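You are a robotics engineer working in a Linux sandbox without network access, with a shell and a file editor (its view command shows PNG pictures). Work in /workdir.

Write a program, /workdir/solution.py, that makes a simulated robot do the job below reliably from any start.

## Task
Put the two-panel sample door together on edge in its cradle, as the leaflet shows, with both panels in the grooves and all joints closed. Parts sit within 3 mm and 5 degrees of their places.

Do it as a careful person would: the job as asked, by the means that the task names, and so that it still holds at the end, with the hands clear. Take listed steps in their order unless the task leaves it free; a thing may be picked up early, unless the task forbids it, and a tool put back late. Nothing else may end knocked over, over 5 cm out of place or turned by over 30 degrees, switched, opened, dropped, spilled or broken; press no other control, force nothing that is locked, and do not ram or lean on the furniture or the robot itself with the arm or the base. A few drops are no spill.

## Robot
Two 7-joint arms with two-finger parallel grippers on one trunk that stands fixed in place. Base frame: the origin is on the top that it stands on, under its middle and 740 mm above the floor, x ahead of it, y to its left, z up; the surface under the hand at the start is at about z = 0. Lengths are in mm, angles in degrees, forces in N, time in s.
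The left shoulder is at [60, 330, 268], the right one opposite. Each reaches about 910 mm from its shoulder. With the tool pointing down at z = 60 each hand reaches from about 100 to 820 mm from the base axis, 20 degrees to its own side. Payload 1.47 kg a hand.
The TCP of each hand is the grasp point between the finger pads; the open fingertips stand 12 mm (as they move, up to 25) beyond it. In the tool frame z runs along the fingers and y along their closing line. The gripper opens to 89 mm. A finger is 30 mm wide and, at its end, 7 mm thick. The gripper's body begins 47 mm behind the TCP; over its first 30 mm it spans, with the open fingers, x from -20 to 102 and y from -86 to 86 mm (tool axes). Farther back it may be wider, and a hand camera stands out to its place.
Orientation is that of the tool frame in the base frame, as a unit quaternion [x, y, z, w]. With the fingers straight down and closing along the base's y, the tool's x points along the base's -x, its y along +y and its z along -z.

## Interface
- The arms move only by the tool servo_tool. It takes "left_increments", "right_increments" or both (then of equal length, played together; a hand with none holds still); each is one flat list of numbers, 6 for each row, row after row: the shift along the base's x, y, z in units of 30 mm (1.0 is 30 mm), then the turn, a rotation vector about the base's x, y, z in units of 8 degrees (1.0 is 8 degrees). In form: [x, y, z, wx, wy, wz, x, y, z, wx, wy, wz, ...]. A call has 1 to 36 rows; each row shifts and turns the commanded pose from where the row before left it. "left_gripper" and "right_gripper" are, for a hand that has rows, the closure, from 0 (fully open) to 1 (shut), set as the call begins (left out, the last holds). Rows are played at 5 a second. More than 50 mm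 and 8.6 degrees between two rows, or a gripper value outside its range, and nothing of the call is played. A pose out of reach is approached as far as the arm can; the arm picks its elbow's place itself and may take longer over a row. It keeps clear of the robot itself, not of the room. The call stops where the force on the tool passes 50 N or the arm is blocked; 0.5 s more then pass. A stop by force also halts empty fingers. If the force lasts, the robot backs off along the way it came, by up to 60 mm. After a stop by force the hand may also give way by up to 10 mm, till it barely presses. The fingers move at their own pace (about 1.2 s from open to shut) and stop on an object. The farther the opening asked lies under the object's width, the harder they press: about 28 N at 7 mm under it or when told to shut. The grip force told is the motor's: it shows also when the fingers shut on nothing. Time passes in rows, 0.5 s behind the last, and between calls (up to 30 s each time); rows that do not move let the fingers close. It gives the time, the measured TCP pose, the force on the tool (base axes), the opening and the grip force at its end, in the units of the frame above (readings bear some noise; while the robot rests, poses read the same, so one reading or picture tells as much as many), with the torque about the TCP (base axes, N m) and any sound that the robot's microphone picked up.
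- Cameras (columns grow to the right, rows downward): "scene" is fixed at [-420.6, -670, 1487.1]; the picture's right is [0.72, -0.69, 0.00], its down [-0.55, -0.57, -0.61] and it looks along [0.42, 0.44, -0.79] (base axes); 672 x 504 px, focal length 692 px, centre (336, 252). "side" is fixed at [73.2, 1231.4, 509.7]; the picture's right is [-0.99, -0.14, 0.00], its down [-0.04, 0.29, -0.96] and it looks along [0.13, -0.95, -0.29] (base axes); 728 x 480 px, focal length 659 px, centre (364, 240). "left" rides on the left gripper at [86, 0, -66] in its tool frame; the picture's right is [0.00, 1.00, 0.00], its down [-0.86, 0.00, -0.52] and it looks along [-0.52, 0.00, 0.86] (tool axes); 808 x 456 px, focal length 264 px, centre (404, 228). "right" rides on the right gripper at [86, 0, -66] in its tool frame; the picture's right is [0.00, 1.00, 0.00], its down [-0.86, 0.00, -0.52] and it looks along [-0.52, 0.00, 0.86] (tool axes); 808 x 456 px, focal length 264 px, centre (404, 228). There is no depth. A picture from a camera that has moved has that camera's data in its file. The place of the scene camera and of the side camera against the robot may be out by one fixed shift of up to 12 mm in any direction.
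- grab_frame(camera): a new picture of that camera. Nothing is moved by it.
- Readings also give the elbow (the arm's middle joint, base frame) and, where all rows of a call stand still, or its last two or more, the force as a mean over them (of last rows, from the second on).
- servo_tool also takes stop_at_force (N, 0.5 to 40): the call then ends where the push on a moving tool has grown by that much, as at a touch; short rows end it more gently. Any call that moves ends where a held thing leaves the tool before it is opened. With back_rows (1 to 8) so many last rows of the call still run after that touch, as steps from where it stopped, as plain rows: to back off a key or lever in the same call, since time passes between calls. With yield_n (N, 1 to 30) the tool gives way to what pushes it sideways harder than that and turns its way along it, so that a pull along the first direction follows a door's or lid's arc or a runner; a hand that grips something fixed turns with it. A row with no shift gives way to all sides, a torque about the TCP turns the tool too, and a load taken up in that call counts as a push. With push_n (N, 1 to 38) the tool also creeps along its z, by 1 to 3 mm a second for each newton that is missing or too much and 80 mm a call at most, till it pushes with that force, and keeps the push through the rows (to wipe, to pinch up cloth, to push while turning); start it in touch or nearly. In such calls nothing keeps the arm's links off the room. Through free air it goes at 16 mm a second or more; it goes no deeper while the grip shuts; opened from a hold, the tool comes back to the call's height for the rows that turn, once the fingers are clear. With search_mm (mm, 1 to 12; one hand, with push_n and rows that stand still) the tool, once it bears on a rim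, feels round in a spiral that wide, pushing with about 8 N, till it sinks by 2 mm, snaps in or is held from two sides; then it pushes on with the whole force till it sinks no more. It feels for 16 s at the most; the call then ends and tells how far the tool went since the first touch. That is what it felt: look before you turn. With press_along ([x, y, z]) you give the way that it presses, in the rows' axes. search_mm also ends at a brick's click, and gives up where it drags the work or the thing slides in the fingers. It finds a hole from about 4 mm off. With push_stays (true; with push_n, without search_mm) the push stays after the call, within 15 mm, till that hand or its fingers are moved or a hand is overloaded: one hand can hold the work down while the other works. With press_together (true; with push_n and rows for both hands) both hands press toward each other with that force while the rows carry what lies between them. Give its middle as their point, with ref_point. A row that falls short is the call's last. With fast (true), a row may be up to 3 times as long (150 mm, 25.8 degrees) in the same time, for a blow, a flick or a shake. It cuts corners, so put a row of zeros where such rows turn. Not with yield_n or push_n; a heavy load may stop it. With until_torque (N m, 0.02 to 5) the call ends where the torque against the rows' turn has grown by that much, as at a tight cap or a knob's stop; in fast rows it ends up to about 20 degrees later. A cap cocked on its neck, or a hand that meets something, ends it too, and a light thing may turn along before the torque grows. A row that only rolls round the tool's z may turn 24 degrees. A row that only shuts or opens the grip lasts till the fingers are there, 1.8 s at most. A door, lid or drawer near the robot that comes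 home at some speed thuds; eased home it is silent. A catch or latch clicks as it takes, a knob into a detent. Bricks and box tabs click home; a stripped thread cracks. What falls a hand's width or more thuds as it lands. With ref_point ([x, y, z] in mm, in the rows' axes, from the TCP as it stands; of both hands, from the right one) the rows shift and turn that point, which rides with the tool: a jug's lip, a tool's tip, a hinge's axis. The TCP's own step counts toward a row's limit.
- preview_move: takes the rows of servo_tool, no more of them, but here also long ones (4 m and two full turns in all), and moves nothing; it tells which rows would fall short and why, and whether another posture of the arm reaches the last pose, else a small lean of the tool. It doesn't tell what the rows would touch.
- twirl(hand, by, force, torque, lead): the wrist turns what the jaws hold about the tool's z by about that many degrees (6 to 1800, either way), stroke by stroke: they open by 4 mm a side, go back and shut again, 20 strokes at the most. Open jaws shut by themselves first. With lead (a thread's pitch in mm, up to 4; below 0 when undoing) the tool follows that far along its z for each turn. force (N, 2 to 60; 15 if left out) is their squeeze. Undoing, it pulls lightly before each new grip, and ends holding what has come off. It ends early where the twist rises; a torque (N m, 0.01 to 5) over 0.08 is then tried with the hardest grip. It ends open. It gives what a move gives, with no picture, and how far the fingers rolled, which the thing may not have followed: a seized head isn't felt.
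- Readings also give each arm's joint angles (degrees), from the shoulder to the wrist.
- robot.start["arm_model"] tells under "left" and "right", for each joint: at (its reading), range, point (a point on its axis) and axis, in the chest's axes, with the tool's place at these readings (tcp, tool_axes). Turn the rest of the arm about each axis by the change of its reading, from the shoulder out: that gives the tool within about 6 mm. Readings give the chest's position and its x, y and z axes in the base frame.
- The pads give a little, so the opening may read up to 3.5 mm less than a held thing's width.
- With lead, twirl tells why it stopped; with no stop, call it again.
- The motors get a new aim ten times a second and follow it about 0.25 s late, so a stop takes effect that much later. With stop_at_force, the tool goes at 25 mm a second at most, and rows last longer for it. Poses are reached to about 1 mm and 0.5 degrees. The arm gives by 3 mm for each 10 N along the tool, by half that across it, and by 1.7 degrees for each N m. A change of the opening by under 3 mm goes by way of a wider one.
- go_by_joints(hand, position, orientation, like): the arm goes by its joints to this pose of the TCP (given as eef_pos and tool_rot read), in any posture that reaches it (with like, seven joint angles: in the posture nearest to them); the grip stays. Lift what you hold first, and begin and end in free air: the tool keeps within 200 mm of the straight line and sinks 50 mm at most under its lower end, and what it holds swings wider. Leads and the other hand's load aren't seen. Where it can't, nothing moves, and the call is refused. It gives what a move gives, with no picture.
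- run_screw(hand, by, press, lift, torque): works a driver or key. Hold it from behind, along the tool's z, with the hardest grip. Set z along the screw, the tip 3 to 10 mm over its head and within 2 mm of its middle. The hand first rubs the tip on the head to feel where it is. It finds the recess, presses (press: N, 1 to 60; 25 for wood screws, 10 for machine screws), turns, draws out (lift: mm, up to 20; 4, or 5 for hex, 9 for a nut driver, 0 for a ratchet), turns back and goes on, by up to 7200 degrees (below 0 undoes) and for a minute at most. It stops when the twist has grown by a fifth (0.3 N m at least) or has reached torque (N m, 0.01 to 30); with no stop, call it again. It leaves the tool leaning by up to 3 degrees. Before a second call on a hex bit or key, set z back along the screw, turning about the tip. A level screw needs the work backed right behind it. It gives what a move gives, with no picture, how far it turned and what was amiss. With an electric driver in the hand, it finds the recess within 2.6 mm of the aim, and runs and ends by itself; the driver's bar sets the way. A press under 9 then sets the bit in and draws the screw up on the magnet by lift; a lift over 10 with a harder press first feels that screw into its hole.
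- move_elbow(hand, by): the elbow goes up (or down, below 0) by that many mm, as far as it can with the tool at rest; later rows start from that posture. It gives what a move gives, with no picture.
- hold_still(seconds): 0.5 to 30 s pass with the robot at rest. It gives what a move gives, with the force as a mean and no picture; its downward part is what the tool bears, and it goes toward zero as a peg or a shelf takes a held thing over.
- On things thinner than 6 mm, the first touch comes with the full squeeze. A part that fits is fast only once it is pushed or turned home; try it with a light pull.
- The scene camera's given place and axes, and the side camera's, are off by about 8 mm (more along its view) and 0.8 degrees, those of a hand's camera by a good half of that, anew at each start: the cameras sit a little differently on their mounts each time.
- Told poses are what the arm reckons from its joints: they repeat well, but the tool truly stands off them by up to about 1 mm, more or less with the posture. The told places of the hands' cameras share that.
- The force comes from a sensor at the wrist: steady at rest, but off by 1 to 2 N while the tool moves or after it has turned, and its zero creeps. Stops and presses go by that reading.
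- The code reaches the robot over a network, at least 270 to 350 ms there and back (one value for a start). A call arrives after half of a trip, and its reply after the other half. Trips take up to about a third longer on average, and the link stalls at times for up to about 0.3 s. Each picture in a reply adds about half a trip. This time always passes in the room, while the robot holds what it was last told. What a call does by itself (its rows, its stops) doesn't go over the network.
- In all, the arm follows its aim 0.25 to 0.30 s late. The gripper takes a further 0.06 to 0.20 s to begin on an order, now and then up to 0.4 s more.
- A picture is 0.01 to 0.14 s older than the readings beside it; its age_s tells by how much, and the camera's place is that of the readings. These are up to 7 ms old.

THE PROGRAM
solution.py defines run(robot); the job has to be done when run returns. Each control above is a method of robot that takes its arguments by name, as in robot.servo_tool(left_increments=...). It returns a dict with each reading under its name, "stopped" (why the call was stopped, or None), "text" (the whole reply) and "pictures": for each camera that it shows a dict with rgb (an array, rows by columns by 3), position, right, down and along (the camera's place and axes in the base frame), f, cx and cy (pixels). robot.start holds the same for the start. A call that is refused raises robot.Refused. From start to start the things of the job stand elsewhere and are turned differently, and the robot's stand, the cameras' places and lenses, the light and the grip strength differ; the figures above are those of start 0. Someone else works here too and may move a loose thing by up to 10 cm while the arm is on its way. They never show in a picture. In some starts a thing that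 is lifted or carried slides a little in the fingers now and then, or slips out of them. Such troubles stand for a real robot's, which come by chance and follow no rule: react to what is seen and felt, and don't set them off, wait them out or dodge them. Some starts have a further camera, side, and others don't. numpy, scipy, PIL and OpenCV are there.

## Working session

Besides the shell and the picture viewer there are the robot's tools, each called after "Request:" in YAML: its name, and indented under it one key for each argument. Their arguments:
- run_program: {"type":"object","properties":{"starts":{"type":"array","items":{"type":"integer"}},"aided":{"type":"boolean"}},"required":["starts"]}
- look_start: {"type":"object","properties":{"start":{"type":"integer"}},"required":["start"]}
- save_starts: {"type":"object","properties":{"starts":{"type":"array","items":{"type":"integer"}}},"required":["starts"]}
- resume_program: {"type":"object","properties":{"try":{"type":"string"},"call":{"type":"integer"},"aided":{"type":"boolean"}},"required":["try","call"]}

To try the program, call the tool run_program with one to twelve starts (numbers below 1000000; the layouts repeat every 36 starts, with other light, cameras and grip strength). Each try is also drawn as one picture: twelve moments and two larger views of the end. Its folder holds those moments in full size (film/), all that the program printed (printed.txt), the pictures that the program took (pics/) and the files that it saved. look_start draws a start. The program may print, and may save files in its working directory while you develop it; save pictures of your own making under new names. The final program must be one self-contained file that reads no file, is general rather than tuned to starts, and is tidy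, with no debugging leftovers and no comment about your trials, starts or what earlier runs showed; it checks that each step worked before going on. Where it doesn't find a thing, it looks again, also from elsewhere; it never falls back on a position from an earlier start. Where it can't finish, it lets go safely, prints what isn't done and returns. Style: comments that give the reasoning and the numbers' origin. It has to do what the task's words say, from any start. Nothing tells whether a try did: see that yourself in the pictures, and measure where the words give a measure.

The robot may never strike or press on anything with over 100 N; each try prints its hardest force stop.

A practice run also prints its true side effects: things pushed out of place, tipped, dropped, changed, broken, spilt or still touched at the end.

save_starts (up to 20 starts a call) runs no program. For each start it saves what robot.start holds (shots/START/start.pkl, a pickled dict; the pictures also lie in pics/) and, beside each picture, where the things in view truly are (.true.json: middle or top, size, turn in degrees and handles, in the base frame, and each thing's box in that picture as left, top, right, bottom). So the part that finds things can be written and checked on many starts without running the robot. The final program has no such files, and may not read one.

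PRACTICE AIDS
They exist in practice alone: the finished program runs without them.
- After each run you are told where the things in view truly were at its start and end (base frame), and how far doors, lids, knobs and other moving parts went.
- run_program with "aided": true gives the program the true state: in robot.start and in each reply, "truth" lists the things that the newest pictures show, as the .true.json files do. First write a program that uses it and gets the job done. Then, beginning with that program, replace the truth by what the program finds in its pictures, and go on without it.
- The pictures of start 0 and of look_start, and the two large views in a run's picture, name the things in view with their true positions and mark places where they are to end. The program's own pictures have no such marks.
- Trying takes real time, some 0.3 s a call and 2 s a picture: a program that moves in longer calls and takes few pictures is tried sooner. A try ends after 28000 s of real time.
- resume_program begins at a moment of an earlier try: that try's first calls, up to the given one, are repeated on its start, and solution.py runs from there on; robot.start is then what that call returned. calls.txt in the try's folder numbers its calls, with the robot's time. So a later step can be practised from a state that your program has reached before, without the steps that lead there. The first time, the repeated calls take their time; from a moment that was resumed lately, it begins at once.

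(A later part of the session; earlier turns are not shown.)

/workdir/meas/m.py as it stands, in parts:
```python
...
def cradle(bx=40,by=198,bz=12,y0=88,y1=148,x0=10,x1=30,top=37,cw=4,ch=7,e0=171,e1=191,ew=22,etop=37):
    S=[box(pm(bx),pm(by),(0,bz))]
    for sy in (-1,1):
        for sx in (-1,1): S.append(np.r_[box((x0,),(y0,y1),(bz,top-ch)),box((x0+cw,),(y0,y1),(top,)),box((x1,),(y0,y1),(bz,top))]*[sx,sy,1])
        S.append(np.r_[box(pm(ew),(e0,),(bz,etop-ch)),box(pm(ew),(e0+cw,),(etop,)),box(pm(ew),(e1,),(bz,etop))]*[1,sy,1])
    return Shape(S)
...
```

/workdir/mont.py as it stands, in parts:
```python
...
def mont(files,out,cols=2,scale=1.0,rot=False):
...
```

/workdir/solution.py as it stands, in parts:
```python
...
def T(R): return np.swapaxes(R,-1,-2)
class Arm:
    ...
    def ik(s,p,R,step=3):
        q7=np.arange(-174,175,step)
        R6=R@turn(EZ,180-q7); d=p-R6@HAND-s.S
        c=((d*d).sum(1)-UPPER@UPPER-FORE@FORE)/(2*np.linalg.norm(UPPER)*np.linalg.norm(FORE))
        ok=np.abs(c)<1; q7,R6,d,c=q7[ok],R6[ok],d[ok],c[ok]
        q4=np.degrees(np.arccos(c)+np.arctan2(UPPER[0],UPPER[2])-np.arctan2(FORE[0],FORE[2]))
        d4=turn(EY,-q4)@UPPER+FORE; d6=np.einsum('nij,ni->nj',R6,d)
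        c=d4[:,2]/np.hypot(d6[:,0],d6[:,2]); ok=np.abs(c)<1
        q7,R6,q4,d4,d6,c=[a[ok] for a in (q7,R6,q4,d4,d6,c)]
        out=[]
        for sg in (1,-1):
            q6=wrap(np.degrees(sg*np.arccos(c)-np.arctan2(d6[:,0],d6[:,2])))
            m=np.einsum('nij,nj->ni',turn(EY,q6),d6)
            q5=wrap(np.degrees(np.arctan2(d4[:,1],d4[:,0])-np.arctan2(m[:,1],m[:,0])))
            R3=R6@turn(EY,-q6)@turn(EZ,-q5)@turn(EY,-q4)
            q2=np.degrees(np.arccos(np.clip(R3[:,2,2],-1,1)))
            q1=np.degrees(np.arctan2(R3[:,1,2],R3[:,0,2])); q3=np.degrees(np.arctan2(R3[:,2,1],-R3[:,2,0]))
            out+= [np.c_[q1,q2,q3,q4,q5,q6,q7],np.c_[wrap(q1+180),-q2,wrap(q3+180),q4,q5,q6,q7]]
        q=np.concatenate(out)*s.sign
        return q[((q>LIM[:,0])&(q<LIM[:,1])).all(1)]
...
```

View /workdir/v/a.png

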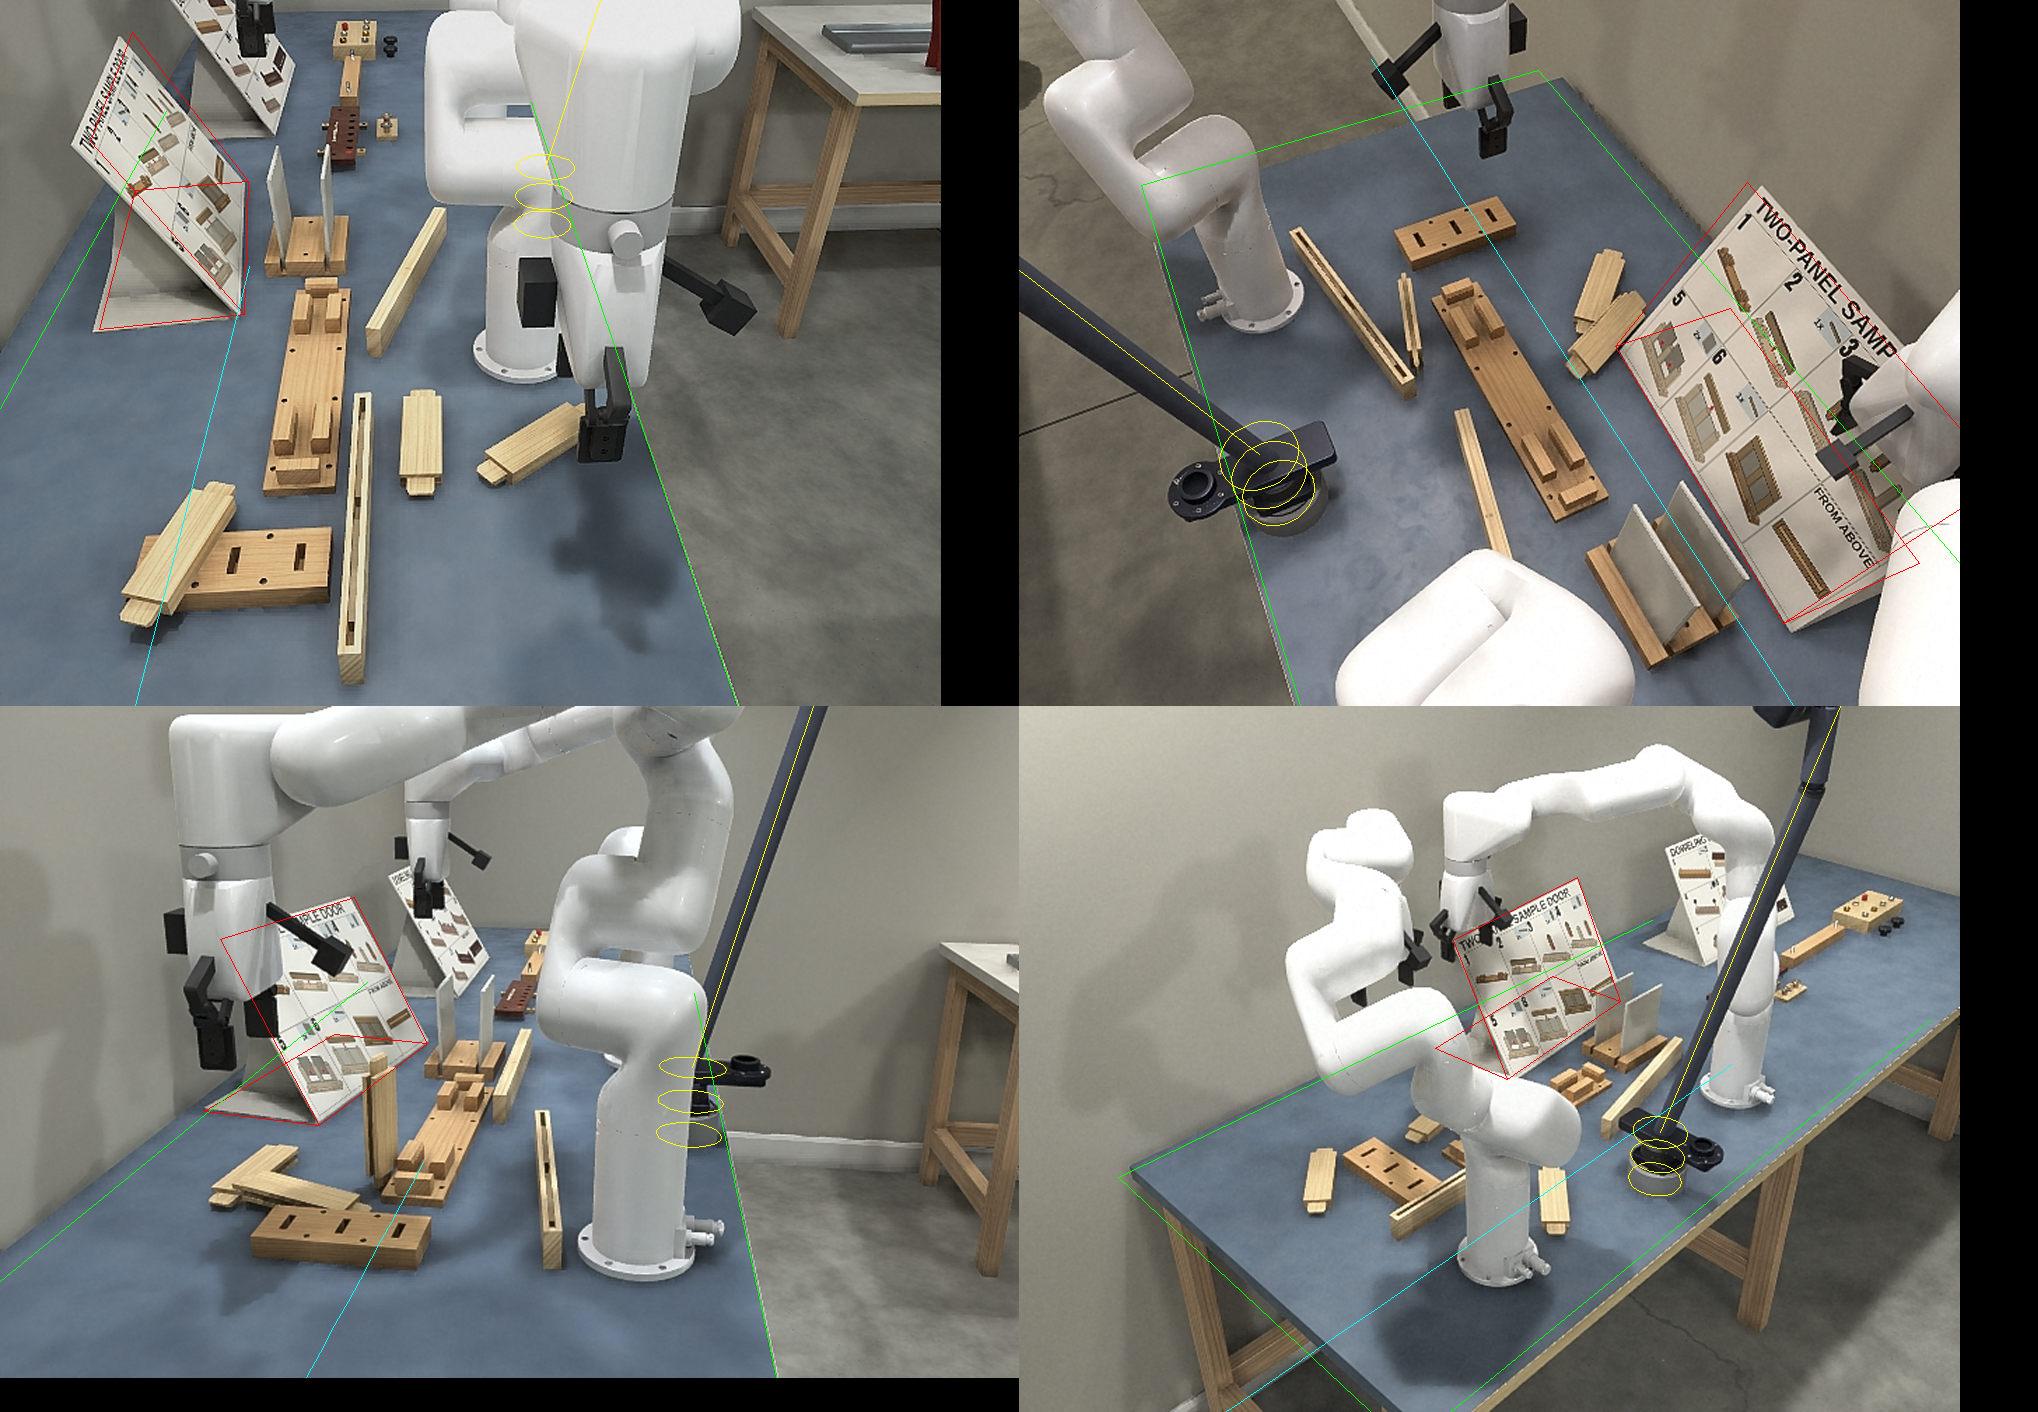

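```bash
cd /workdir; mkdir -p src
cat > build.py <<'EOF'
import sys,glob,re
final='final' in sys.argv
extra=[a for a in sys.argv[1:] if a.endswith('.py')]
parts=[open(f).read().rstrip('\n') for f in sorted(glob.glob('/workdir/src/*.py')) if not (final and f.endswith('dev.py'))]
text='\n\n\n'.join(parts)+'\n'
if final: text=''.join(l for l in text.splitlines(True) if not l.rstrip().endswith('# DEV'))
else: open('/workdir/lib.py','w').write(text)
for e in extra: text+='\n\n'+open(e).read()
if 'lib' not in sys.argv: open('/workdir/solution.py','w').write(text)
compile(text,'solution.py','exec')
EOF
cat > src/1_geometry.py <<'EOF'
"""Put the two-panel sample door together in its cradle."""
import itertools

import cv2
import numpy as np
from scipy.spatial import ConvexHull
from scipy.spatial.transform import Rotation


# ----------------------------------------------------------------------------------------------
# Geometry. Lengths are in mm and angles in degrees; a pose is a 4 x 4 matrix.
# ----------------------------------------------------------------------------------------------

EX, EY, EZ = np.eye(3)


def turn(axis, degrees):
    """Rotation matrix about a unit axis; a stack of them for an array of angles."""
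    k = np.array([[0, -axis[2], axis[1]], [axis[2], 0, -axis[0]], [-axis[1], axis[0], 0]])
    angle = np.radians(np.asarray(degrees, float))[..., None, None]
    return np.eye(3) + np.sin(angle) * k + (1 - np.cos(angle)) * (k @ k)


def pose(place=(0, 0, 0), axes=np.eye(3)):
    place, axes = np.asarray(place, float), np.asarray(axes, float)
    result = np.zeros(np.broadcast_shapes(place.shape[:-1], axes.shape[:-2]) + (4, 4))
    result[..., :3, :3], result[..., :3, 3], result[..., 3, 3] = axes, place, 1
    return result


def inverse(frame):
    return np.linalg.inv(frame)


def carry(frame, points):
    """Points (n, 3) given in a frame, or in each of a stack of frames, in the outer frame."""
    return points @ np.swapaxes(frame[..., :3, :3], -1, -2) + frame[..., None, :3, 3]


def shifted(frame, by):
    return pose(by) @ frame


def nudge(six):
    """The pose for a shift and a rotation vector."""
    six = np.asarray(six, float)
    return pose(six[..., :3], Rotation.from_rotvec(six[..., 3:], degrees=True).as_matrix())


def difference(start, end):
    """Shift and rotation vector, in the outer frame's axes, that lead from one pose to another."""
    spin = Rotation.from_matrix(end[:3, :3] @ start[:3, :3].T).as_rotvec(degrees=True)
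    return np.r_[end[:3, 3] - start[:3, 3], spin]


def length(vectors):
    return np.sqrt((np.asarray(vectors) ** 2).sum(-1))


def unit(vectors):
    return vectors / (length(vectors)[..., None] + 1e-12)


def apart(start, end):
    """Distance and angle between two poses."""
    six = difference(start, end)
    return length(six[:3]), length(six[3:])


def wrap(degrees):
    return (degrees + 180) % 360 - 180


def both(half):
    return -half, half


def grid(xs, ys, zs):
    """All combinations of the coordinates: for three pairs, the corners of a box."""
    return np.array(list(itertools.product(xs, ys, zs)), float)


def bearing(azimuth, elevation):
    return turn(EZ, azimuth) @ turn(EY, -elevation) @ EX


class Shape:
    """A union of convex solids, each given by its corners, with points strung along its edges.

    boxes: corner sets whose bounds stand for the shape in collision checks.
    half_turns: the axes about which a half turn leaves the shape as it was.
    """

    def __init__(self, solids, boxes=None, half_turns=(), spacing=4):
        self.corners = np.concatenate(solids)
        self.low, self.high = self.corners.min(0), self.corners.max(0)
        self.boxes = [(box.min(0), box.max(0)) for box in boxes or solids]
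        self.twins = [pose()] + [pose(axes=turn(axis, 180)) for axis in half_turns]
        self.faces = [np.unique(ConvexHull(s).equations.round(5), axis=0) for s in solids]
        samples = []
        for solid, faces in zip(solids, self.faces):
            lies_on = np.abs(solid @ faces[:, :3].T + faces[:, 3]) < 0.02
            for i, j in itertools.combinations(range(len(solid)), 2):
                if (lies_on[i] & lies_on[j]).sum() >= 2 and length(solid[j] - solid[i]) > 5:
                    samples.append(self._sample_edge(solid[i], solid[j], spacing))
        self.points, self.tangents, self.outward = map(np.concatenate, zip(*samples))

    def _sample_edge(self, a, b, spacing):
        """Points of a solid's edge at which the whole shape has an edge too.

        A small ring round the point tells: on a flat face half of it lies in the air.
        """
        count, tangent = max(1, round(length(b - a) / spacing)), unit(b - a)
        points = a + np.outer((np.arange(count) + 0.5) / count, b - a)
        ring = turn(tangent, np.arange(0, 360, 10)) @ unit(np.cross(tangent, (0.3, 0.5, 0.8)))
        in_air = ~self.holds(points[:, None] + 0.1 * ring)
        keep = in_air.any(1) & (np.abs(in_air.sum(1) - 18) > 2)
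        return points[keep], np.tile(tangent, (keep.sum(), 1)), unit(in_air @ ring)[keep]

    def holds(self, points, margin=1e-3):
        return np.any([(points @ f[:, :3].T + f[:, 3] < margin).all(-1) for f in self.faces], 0)

    def hides(self, eye, points):
        """Which lines of sight from the eye to the points pass through the shape."""
        hidden = np.zeros(len(points), bool)
        for faces in self.faces:
            rate = faces[:, :3] @ (points - eye).T + 1e-12
            share = -(faces[:, :3] @ eye + faces[:, 3])[:, None] / rate
            enters = np.where(rate < 0, share, 0).max(0, initial=0)
            hidden |= enters < np.where(rate > 0, share, 1).min(0, initial=1)
        return hidden


# ----------------------------------------------------------------------------------------------
# The kit. All sizes were measured in close pictures of it, to about 0.2 mm. In each part's own
# frame x runs through the door's thickness, y along the stiles and z along the rails.
# ----------------------------------------------------------------------------------------------

HALF_THICK, HALF_WIDE = 9.5, 22.5       # stiles and rails are cut from 19 x 45 stock
HALF_GROOVE, GROOVE_DEPTH = 3.65, 8.0
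STILE_END, RAIL_PITCH = 170.0, 147.5    # from the stile's middle to its end and outer mortises
SHOULDER, TENON_TIP = 65.0, 86.0        # from the rail's middle
HALF_PANEL = np.array([3.0, 58.0, 72.0])
CRADLE_FLOOR, CHEEK_TOP = 12.0, 36.0


def make_cradle():
    """A board with two pairs of cheeks and two end stops, each with a 3 x 6 lead-in."""
    solids = [grid(both(37.5), both(195), (0, CRADLE_FLOOR))]
    cheek = np.r_[grid([9.9], (85, 145), (CRADLE_FLOOR, 30)), grid([12.9], (85, 145), [CHEEK_TOP]),
                  grid([30], (85, 145), (CRADLE_FLOOR, CHEEK_TOP))]
    stop = np.r_[grid(both(22), [170.5], (CRADLE_FLOOR, 28)), grid(both(22), [173.5], [34]),
                 grid(both(22), [190], (CRADLE_FLOOR, 34))]
    for end in both(1):
        solids += [cheek * (-1, end, 1), cheek * (1, end, 1), stop * (1, end, 1)]
    return Shape(solids, half_turns=[EZ], spacing=6)


def make_slotted_block():
    cuts = (-90, -63.7), (-56.3, -3.7), (3.7, 56.3), (63.7, 90)
    solids = [grid(both(90), side, (0, 26)) for side in ((-35, -15), (15, 35))]
    solids += [grid(xs, both(15), (0, 26)) for xs in cuts]
    return Shape(solids, [np.concatenate(solids)], [EZ], spacing=6)


def make_rack():
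    solids = [grid(xs, both(70), (6, 26)) for xs in ((-58, -35.8), both(28.2), (35.8, 58))]
    solids.append(grid(both(58), both(70), (0, 6)))
    return Shape(solids, half_turns=[EZ], spacing=6)


def make_stile():
    """The groove opens toward +z; it holds three mortises, 30 long and 24 deep."""
    last, groove, wide = RAIL_PITCH + 15, both(HALF_GROOVE), both(HALF_WIDE)
    solids = [grid(groove, both(last), (-HALF_WIDE, HALF_WIDE - 24))]
    for side in both(1):
        solids += [grid((HALF_GROOVE, HALF_THICK), both(STILE_END), wide) * (side, 1, 1),
                   grid(groove, (last, STILE_END), wide) * (1, side, 1),
                   grid(groove, (15, last - 30), (HALF_WIDE - 24, HALF_WIDE - GROOVE_DEPTH))
                   * (1, side, 1)]
    return Shape(solids, [np.concatenate(solids)], [EZ])


def make_rail(grooved_sides, half_turns):
    """grooved_sides: the signs of y at which the rail's edge has a groove."""
    long = both(SHOULDER)
    core = [side * (HALF_WIDE - GROOVE_DEPTH * (side in grooved_sides)) for side in both(1)]
    face = grid((HALF_GROOVE, HALF_THICK), both(HALF_WIDE), long)
    body = [face, face * (-1, 1, 1), grid(both(HALF_GROOVE), core, long)]
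    tenon = np.r_[grid(both(3.3), both(14.6), (SHOULDER, TENON_TIP - 4)),
                  grid(both(1.6), both(12.5), [TENON_TIP])]
    tenons = [tenon, tenon * (1, 1, -1)]
    return Shape(body + tenons, [np.concatenate(body)] + tenons, half_turns, spacing=3)


def make_panel():
    """A board whose upper and lower edges are eased from 6 to 3.6 over their last 4."""
    thick, wide, tall = HALF_PANEL
    solid = np.r_[grid(both(thick), both(wide), both(tall - 4)),
                  grid(both(1.8), both(wide), both(tall))]
    return Shape([solid], half_turns=[EX, EY, EZ])


CRADLE, BLOCK, RACK = make_cradle(), make_slotted_block(), make_rack()
STILE, PANEL = make_stile(), make_panel()
RAIL = make_rail((), [EX, EY, EZ])      # any rail, as long as its grooves haven't been seen
END_RAIL, TWIN_RAIL = make_rail((1,), [EY]), make_rail((-1, 1), [EX, EY, EZ])
RAILS = RAIL, END_RAIL, TWIN_RAIL
# The leaflet is an A3 board that leans back by 28 degrees; its frame lies at its lower edge.
LEAFLET = Shape([carry(pose(axes=turn(EY, 28)), grid((0, 3), both(210), (2, 299)))], spacing=10)


class Body:
    """A thing on the table and the pose at which it was last seen."""

    def __init__(self, shape, where):
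        self.shape, self.pose = shape, where
        self.grooves = np.zeros(2)      # rails: evidence of a groove at -y and at +y

    @property
    def place(self):
        return self.pose[:3, 3]

    def points(self):
        return carry(self.pose, self.shape.points)
EOF
cat > src/3_arm.py <<'EOF'
# ----------------------------------------------------------------------------------------------
# The arms: kinematics, clearances and paths. The robot keeps clear of itself but not of the
# room, so every move is first checked here, with the arm as balls and the room as boxes.
# ----------------------------------------------------------------------------------------------

# Shoulder to elbow, elbow to wrist and wrist to TCP with all joints at zero (from arm_model).
UPPER_ARM, FOREARM, HAND = np.array([[52.5, 0, 293], [-77.5, 0, 342.5], [-76, 0, 246.8]])
FULL_OPENING = 89.0


def fingertip(opening):
    """How far the tips stand beyond the TCP: they swing on 55 mm links, from 12 up to 25."""
    return np.sqrt(55 ** 2 - (opening / 2 - 9.5) ** 2) - 30


def finger_balls(opening):
    """Rows of x, y, z and radius in the tool frame: 30 x 38 x 7 pads, their backs and links."""
    tip, inner = fingertip(opening), opening / 2
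    link = np.array([0, np.interp(opening, (0, 45, 89), (44, 65, 78)),
                     np.interp(opening, (0, 45, 89), (-41, -50, -65)), 11])
    knuckle = np.array([0, inner + 13, tip - 45, 13])
    balls = [(x, inner + 3.5, tip - z, 3.5) for x in np.linspace(-11.5, 11.5, 5)
             for z in np.linspace(3.5, 34.5, 6) if abs(x) > 11 or z < 10]
    balls += [(x, inner + y, tip, 0) for x in both(15) for y in (0, 6)]
    balls += [(0, inner + 7.5, tip - z, 7.5) for z in (18, 25, 32)]
    balls = np.array(balls + [knuckle, (knuckle + link) / 2, link])
    return np.r_[balls, balls * (1, -1, 1, 1)]


# The gripper's body, the box on its back, the camera on its strut and the wrist, as measured
# in pictures of one hand taken by the other.
PALM_BALLS = np.array(
    [(x, y, -56, 10) for x in both(11) for y in (-43, -22, 0, 22, 43)]
    + [(0, y, -72, 25) for y in (-30, 0, 30)] + [(0, y, -100, 34) for y in both(22)]
    + [(0, y, -132, 40) for y in both(13)] + [(0, 0, -z, 43) for z in (165, 200, 235, 268)]
    + [(-42, y, z, 18) for y in both(8) for z in (-89, -106)]
    + [(94, 0, -79, 26), (60, 0, -103, 15), (0, 46, -163, 14)], float)


def hand_balls(opening):
    return np.r_[finger_balls(opening), PALM_BALLS]


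def part_balls(shape, where=pose()):
    """Balls that fill a part, for the checks while it is carried."""
    radius = max(shape.high[0], 8)
    spans = [np.linspace(*both(half - radius), int(half / 12) + 2) for half in shape.high[1:]]
    centres = carry(where, grid([0], *spans))
    return np.c_[centres, np.full(len(centres), radius + 2)]


def moved(frames, balls):
    centres = carry(frames, balls[:, :3])
    return np.concatenate([centres, np.broadcast_to(balls[:, 3:], centres.shape[:-1] + (1,))], -1)


def ball_gap(balls, others):
    """Least gap between two sets of balls; either may be a stack of sets."""
    a, b = balls[..., :3], others[..., :3]
    square = (a * a).sum(-1)[..., None] + (b * b).sum(-1)[..., None, :]
    distance = np.sqrt(np.abs(square - 2 * a @ np.swapaxes(b, -1, -2)))
    return (distance - balls[..., 3:] - others[..., None, :, 3]).min((-1, -2))


# The mast between the arms: its foot, the plate on it and the pole that leans back.
MAST_BALLS = np.array([(-10, 0, 20, 56), (-10, 0, 70, 48), (50, 0, 108, 38), (-85, 0, 108, 55)]
                      + [(15 - z / 4, 0, z, 38) for z in range(100, 950, 50)], float)


class Room:
    """The table top and a list of boxes, each as (pose, low corner, high corner)."""

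    def __init__(self, boxes):
        self.boxes = [(inverse(where @ pose((low + high) / 2)), (high - low) / 2)
                      for where, low, high in boxes]

    def gap(self, balls, enough=60):
        """Least gap of a set of balls, or of each set in a stack, told up to `enough`."""
        centres, radii = balls[..., :3].reshape(-1, 3), balls[..., 3].ravel()
        gaps = np.minimum(centres[:, 2] - radii, enough)
        for to_box, half in self.boxes:
            beyond = np.abs(to_box[:3, :3] @ centres.T + to_box[:3, 3:]) - half[:, None]
            most = beyond.max(0)
            near = np.flatnonzero(most - radii < gaps)
            distance = length(np.maximum(beyond[:, near].T, 0)) + np.minimum(most[near], 0)
            gaps[near] = np.minimum(gaps[near], distance - radii[near])
        return gaps.reshape(balls.shape[:-1]).min(-1)


class Arm:
    """Kinematics of one arm. Joint angles are as the robot reads them, singly or in stacks."""

    def __init__(self, model, chest):
        self.shoulder = np.add(chest, model["point"][0])
        self.limits = np.array(model["range"], float)
        # The rolling joints of the left arm count the other way round.
        self.signs = np.where(np.arange(7) % 2, 1, np.sign(model["axis"][0][2]))
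        self.column = np.array([(*self.shoulder[:2], z, 66 if z == 0 else 52)
                                for z in range(0, 300, 40)], float)

    def _links(self, joints):
        """Each link's axes, and the places of elbow, wrist and TCP."""
        joints, links = joints * self.signs, [np.eye(3)]
        for i in range(7):
            links.append(links[-1] @ turn(EY if i % 2 else EZ, joints[..., i]))
        elbow = self.shoulder + links[3] @ UPPER_ARM
        wrist = elbow + links[4] @ FOREARM
        return links, elbow, wrist, wrist + links[6] @ HAND

    def tool(self, joints):
        links, _, _, tcp = self._links(joints)
        return pose(tcp, links[7] * (-1, -1, 1))

    def balls(self, joints):
        """Balls round the upper arm, and round the rest. The housings bulge sideways."""
        links, elbow, wrist, _ = self._links(joints)
        upper = [(0, y, z, 56) for y in both(68) for z in (0, 60, 120)] + [(0, 0, 200, 62)]
        fore = [(x, y, z, 54) for y in both(52) for x, z in ((0, 0), (-70, 50))]
        fore += [(-77.5, 0, z, 54) for z in (120, 175, 230, 285)]
        hinge = [(0, y, 0, 46) for y in both(42)]
        return (moved(pose(self.shoulder, links[2]), np.array(upper, float)),
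                np.concatenate([moved(pose(elbow, links[4]), np.array(fore, float)),
                                moved(pose(wrist, links[5]), np.array(hinge, float))], -2))

    def jacobian(self, joints):
        """The tool's shift (mm) and turn (degrees) for one degree of each joint."""
        links, elbow, wrist, tcp = self._links(joints)
        pivots = [self.shoulder] * 3 + [elbow, wrist, wrist, tcp]
        axes = np.stack([links[i][..., :, 1 if i % 2 == 0 else 2] for i in range(1, 8)], -2)
        levers = np.stack([tcp - pivot for pivot in pivots], -2)
        columns = np.concatenate([np.radians(np.cross(axes, levers)), axes], -1)
        return np.swapaxes(columns, -1, -2) * self.signs

    def slack(self, joints):
        """Degrees to the nearest end of a joint's range; the elbow is straight at 23."""
        slack = np.minimum(joints - self.limits[:, 0], self.limits[:, 1] - joints).min(-1)
        return np.minimum(slack, joints[..., 3] - 35)

    def postures(self, target):
        """The postures that reach a tool pose, solved in closed form for each 4 degrees of
        the last joint: it fixes the wrist's place, whose distance gives the elbow's angle."""
        q7 = np.arange(-168.0, 169, 4)
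        link6 = target[:3, :3] @ turn(EZ, 180 - q7)
        reach = target[:3, 3] - link6 @ HAND - self.shoulder
        upper, fore = length(UPPER_ARM), length(FOREARM)
        bend = (length(reach) ** 2 - upper ** 2 - fore ** 2) / (2 * upper * fore)
        straight = np.arccos(unit(UPPER_ARM) @ unit(FOREARM))
        q4 = np.degrees(np.arccos(bend.clip(-1, 1)) + straight)
        in4, in6 = turn(EY, -q4) @ UPPER_ARM + FOREARM, np.einsum("nij,ni->nj", link6, reach)
        lean = in4[:, 2] / np.hypot(in6[:, 0], in6[:, 2])
        found = []
        for side in both(1):
            q6 = np.degrees(side * np.arccos(lean.clip(-1, 1)) - np.arctan2(in6[:, 0], in6[:, 2]))
            in5 = np.einsum("nij,nj->ni", turn(EY, q6), in6)
            q5 = np.degrees(np.arctan2(in4[:, 1], in4[:, 0]) - np.arctan2(in5[:, 1], in5[:, 0]))
            link3 = link6 @ turn(EY, -q6) @ turn(EZ, -q5) @ turn(EY, -q4)
            q1 = np.degrees(np.arctan2(link3[:, 1, 2], link3[:, 0, 2]))
            q2 = np.degrees(np.arccos(link3[:, 2, 2].clip(-1, 1)))
            q3 = np.degrees(np.arctan2(link3[:, 2, 1], -link3[:, 2, 0]))
            for shoulder in (np.c_[q1, q2, q3], np.c_[q1 + 180, -q2, q3 + 180]):
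                found.append(np.c_[shoulder, q4, q5, q6, q7][np.maximum(abs(bend), abs(lean)) < 1])
        found = wrap(np.concatenate(found)) * self.signs
        return found[self.slack(found) > 5]

    def strain(self, joints):
        """How awkward postures are: near a joint's end, near a singularity, or elbow low."""
        scaled = self.jacobian(joints) / np.array([5, 5, 5, 1, 1, 1])[:, None]
        ease = np.linalg.svd(scaled, compute_uv=False)[..., -1]
        elbow_height = self._links(joints)[1][..., 2]
        return (np.maximum(0, 30 - self.slack(joints)) / 15 + np.maximum(0, 0.3 - ease) * 10
                + np.maximum(0, 480 - elbow_height) / 150 + np.abs(joints[..., 4]) / 200)

    def follow(self, joints, target):
        """The postures on a straight way of the tool, or None if a joint's end is in the way.

        The least joint motion is taken at each step, as the robot's own servo does.
        """
        start = self.tool(joints)
        six, way = difference(start, target), [joints]
        steps = int(max(length(six[:3]) / 15, length(six[3:]) / 5)) + 1
        for share in np.r_[np.arange(1, steps + 1) / steps, 1]:
            step = nudge(share * six)
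            aim = pose(start[:3, 3] + step[:3, 3], step[:3, :3] @ start[:3, :3])
            change = np.linalg.pinv(self.jacobian(joints)) @ difference(self.tool(joints), aim)
            joints = joints + change
            if np.abs(change).max() > 20 or self.slack(joints) < 4:
                return None
            way.append(joints)
        return np.array(way)


class Planner:
    """Clearances and paths of one arm that bears given balls, among given things."""

    def __init__(self, arm, tool_balls, room, robot_balls):
        self.arm, self.tool_balls, self.room, self.robot_balls = arm, tool_balls, room, robot_balls

    def arm_gap(self, joints):
        """Least gap of the links to anything, and of the hand to the robot."""
        upper, fore = self.arm.balls(joints)
        hand = moved(self.arm.tool(joints), self.tool_balls[self.tool_balls[:, 3] > 5])
        outer = np.concatenate([fore, hand], -2)
        return np.min([self.room.gap(fore), ball_gap(hand, upper),
                       ball_gap(outer, np.r_[self.robot_balls, self.arm.column]),
                       ball_gap(upper, self.robot_balls), self.room.gap(upper) + 20], 0)

    def gap(self, joints):
        hand = moved(self.arm.tool(joints), self.tool_balls)
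        return np.minimum(self.arm_gap(joints), self.room.gap(hand))

    def ranked_postures(self, target, near=None, margin=8):
        """Clear postures for a tool pose with their costs, the best first."""
        joints = self.arm.postures(target)
        if len(joints):
            gaps = self.arm_gap(joints)
            joints, gaps = joints[gaps > margin], gaps[gaps > margin]
        if not len(joints):
            return []
        costs = self.arm.strain(joints) + np.maximum(0, 45 - gaps) / 30
        if near is not None:
            costs = costs + length((joints - near) * (1, 1, 1, 1, 0.7, 0.7, 0.4)) / 250
        return [(costs[i], joints[i]) for i in np.argsort(costs)]

    def stroke(self, poses, near=None):
        """Cost and first posture of a clear straight run through tool poses, or None."""
        tried = []
        for cost, joints in self.ranked_postures(poses[-1], near):
            if any(np.abs(joints - other).max() < 15 for other in tried):
                continue
            tried.append(joints)
            for target in poses[-2::-1]:
                way = self.arm.follow(joints, target)
                if way is None or self.arm_gap(way).min() < 8:
                    break
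                joints = way[-1]
            else:
                return cost + self.arm.strain(joints) / 2, joints
            if len(tried) == 4:
                break
        return None

    def path(self, start, goal, random):
        """Postures between which the joints may run evenly, or None (two random trees).

        The path keeps 30 mm clear, except near an end that is itself closer to something.
        """
        ends = np.array([start, goal])
        end_gaps = self.gap(ends)

        def clear(a, b):
            way = np.linspace(a, b, int(np.abs(b - a).max() / 2.5) + 2)
            for some in (way[3::6], way):
                off = np.abs(some[:, None] - ends).max(-1)
                wanted = np.minimum(30, (end_gaps - 2 + 0.4 * off).min(-1))
                if len(some) and (self.gap(some) < wanted).any():
                    return False
            return True

        if clear(start, goal):
            return [start, goal]
        trees = [[start]], [[goal]]
        for attempt in range(600):
            aim = start + (goal - start) * random.random() + random.normal(0, 15 + attempt / 10, 7)
            own, other = trees[attempt % 2], trees[1 - attempt % 2]
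            branch = min(own, key=lambda way: length(way[-1] - aim))
            aim = branch[-1] + (aim - branch[-1]) * min(1, 60 / length(aim - branch[-1]))
            if self.arm.slack(aim) < 10 or not clear(branch[-1], aim):
                continue
            own.append(branch + [aim])
            match = min(other, key=lambda way: length(way[-1] - aim))
            if clear(aim, match[-1]):
                way = (own[-1] + match[::-1])[::-1 if attempt % 2 else 1]
                short = [0]
                while short[-1] < len(way) - 1:
                    at = short[-1]
                    short.append(next(i for i in range(len(way) - 1, at, -1)
                                      if i == at + 1 or clear(way[at], way[i])))
                return [way[i] for i in short]
        return None
EOF
python3 build.py lib; cat > t1.py <<'EOF'
import time; t=time.time()
from lib import *; print('import',time.time()-t)
import pickle; from mont import mont
np.set_printoptions(precision=1,suppress=True,linewidth=200)
d=pickle.load(open('shots/3/start.pkl','rb')); A={h:Arm(d['arm_model'][h],d['chest position']) for h in ('left','right')}
a=A['left']; q=np.array([0.2,-23.4,-0.3,144.6,0,58.9,0.1]); T=a.tool(q)
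q=a.follow(q,shifted(T,(0,100,0)))[-1]; print(q,'obs [-5.8, -21.1, -9.9, 142.3, -4.4, 58.4, -12.9]')
q=np.array([-4.7, -2.0, -8.1, 123.9, -0.2, 57.8, 47.5]); T=a.tool(q); print(a.follow(q,pose(T[:3,3],turn(EX,30)@T[:3,:3]))[-1],'obs [0.1, -1.6, 0.0, 127.1, -35.2, 59.8, 79.5]')
q=np.array([77.8, -56.2, -50.2, 127.5, -39.8, 94.5, 40.0]); print(a.follow(q,shifted(a.tool(q),(0,0,-100)))[-1],'obs [76.7, -58.5, -60.7, 140.3, -48.8, 82.6, 42.5]')
t=time.time(); Q=a.postures(T); print(len(Q),np.abs(a.tool(Q)-T).max(),time.time()-t)
print([len(s.points) for s in (CRADLE,BLOCK,RACK,STILE,RAIL,END_RAIL,TWIN_RAIL,PANEL,LEAFLET)])
out=[]
for st,cam in ((8,'scene'),(9,'scene'),(0,'side'),(4,'scene')):
    d=pickle.load(open(f'shots/{st}/start.pkl','rb')); p=d['pictures'][cam]; z=1.3
    im=cv2.resize(p['rgb'],None,fx=z,fy=z); C=inverse(pose(p['position'],np.c_[p['right'],p['down'],p['along']]))
    for h in A:
        q=np.array(d[h+'_joint angles']); u,f=A[h].balls(q)
        for k,B in enumerate((u,f,A[h].column,MAST_BALLS)):
            for j,b in enumerate(moved(C,B)):
                cv2.circle(im,(int(z*(p['cx']+p['f']*b[0]/b[2])),int(z*(p['cy']+p['f']*b[1]/b[2]))),int(z*p['f']*b[3]/b[2]),(0,200,0) if k>1 else (255,0,0) if j%2 else (0,0,255),1)
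    out.append(im)
mont(out,'v/a.png',2)
EOF
python3 t1.py
```

```text
import 0.35839390754699707
[ -5.8 -20.6 -10.  142.   -4.   58.5 -12.9] obs [-5.8, -21.1, -9.9, 142.3, -4.4, 58.4, -12.9]
[ -0.1  -1.8   0.2 127.3 -35.4  59.6  79.9] obs [0.1, -1.6, 0.0, 127.1, -35.2, 59.8, 79.5]
[ 76.3 -59.1 -60.6 140.6 -48.9  82.2  42.3] obs [76.7, -58.5, -60.7, 140.3, -48.8, 82.6, 42.5]
86 4.433786671143025e-12 0.0006668567657470703
[707, 312, 392, 800, 388, 572, 756, 252, 288]
```

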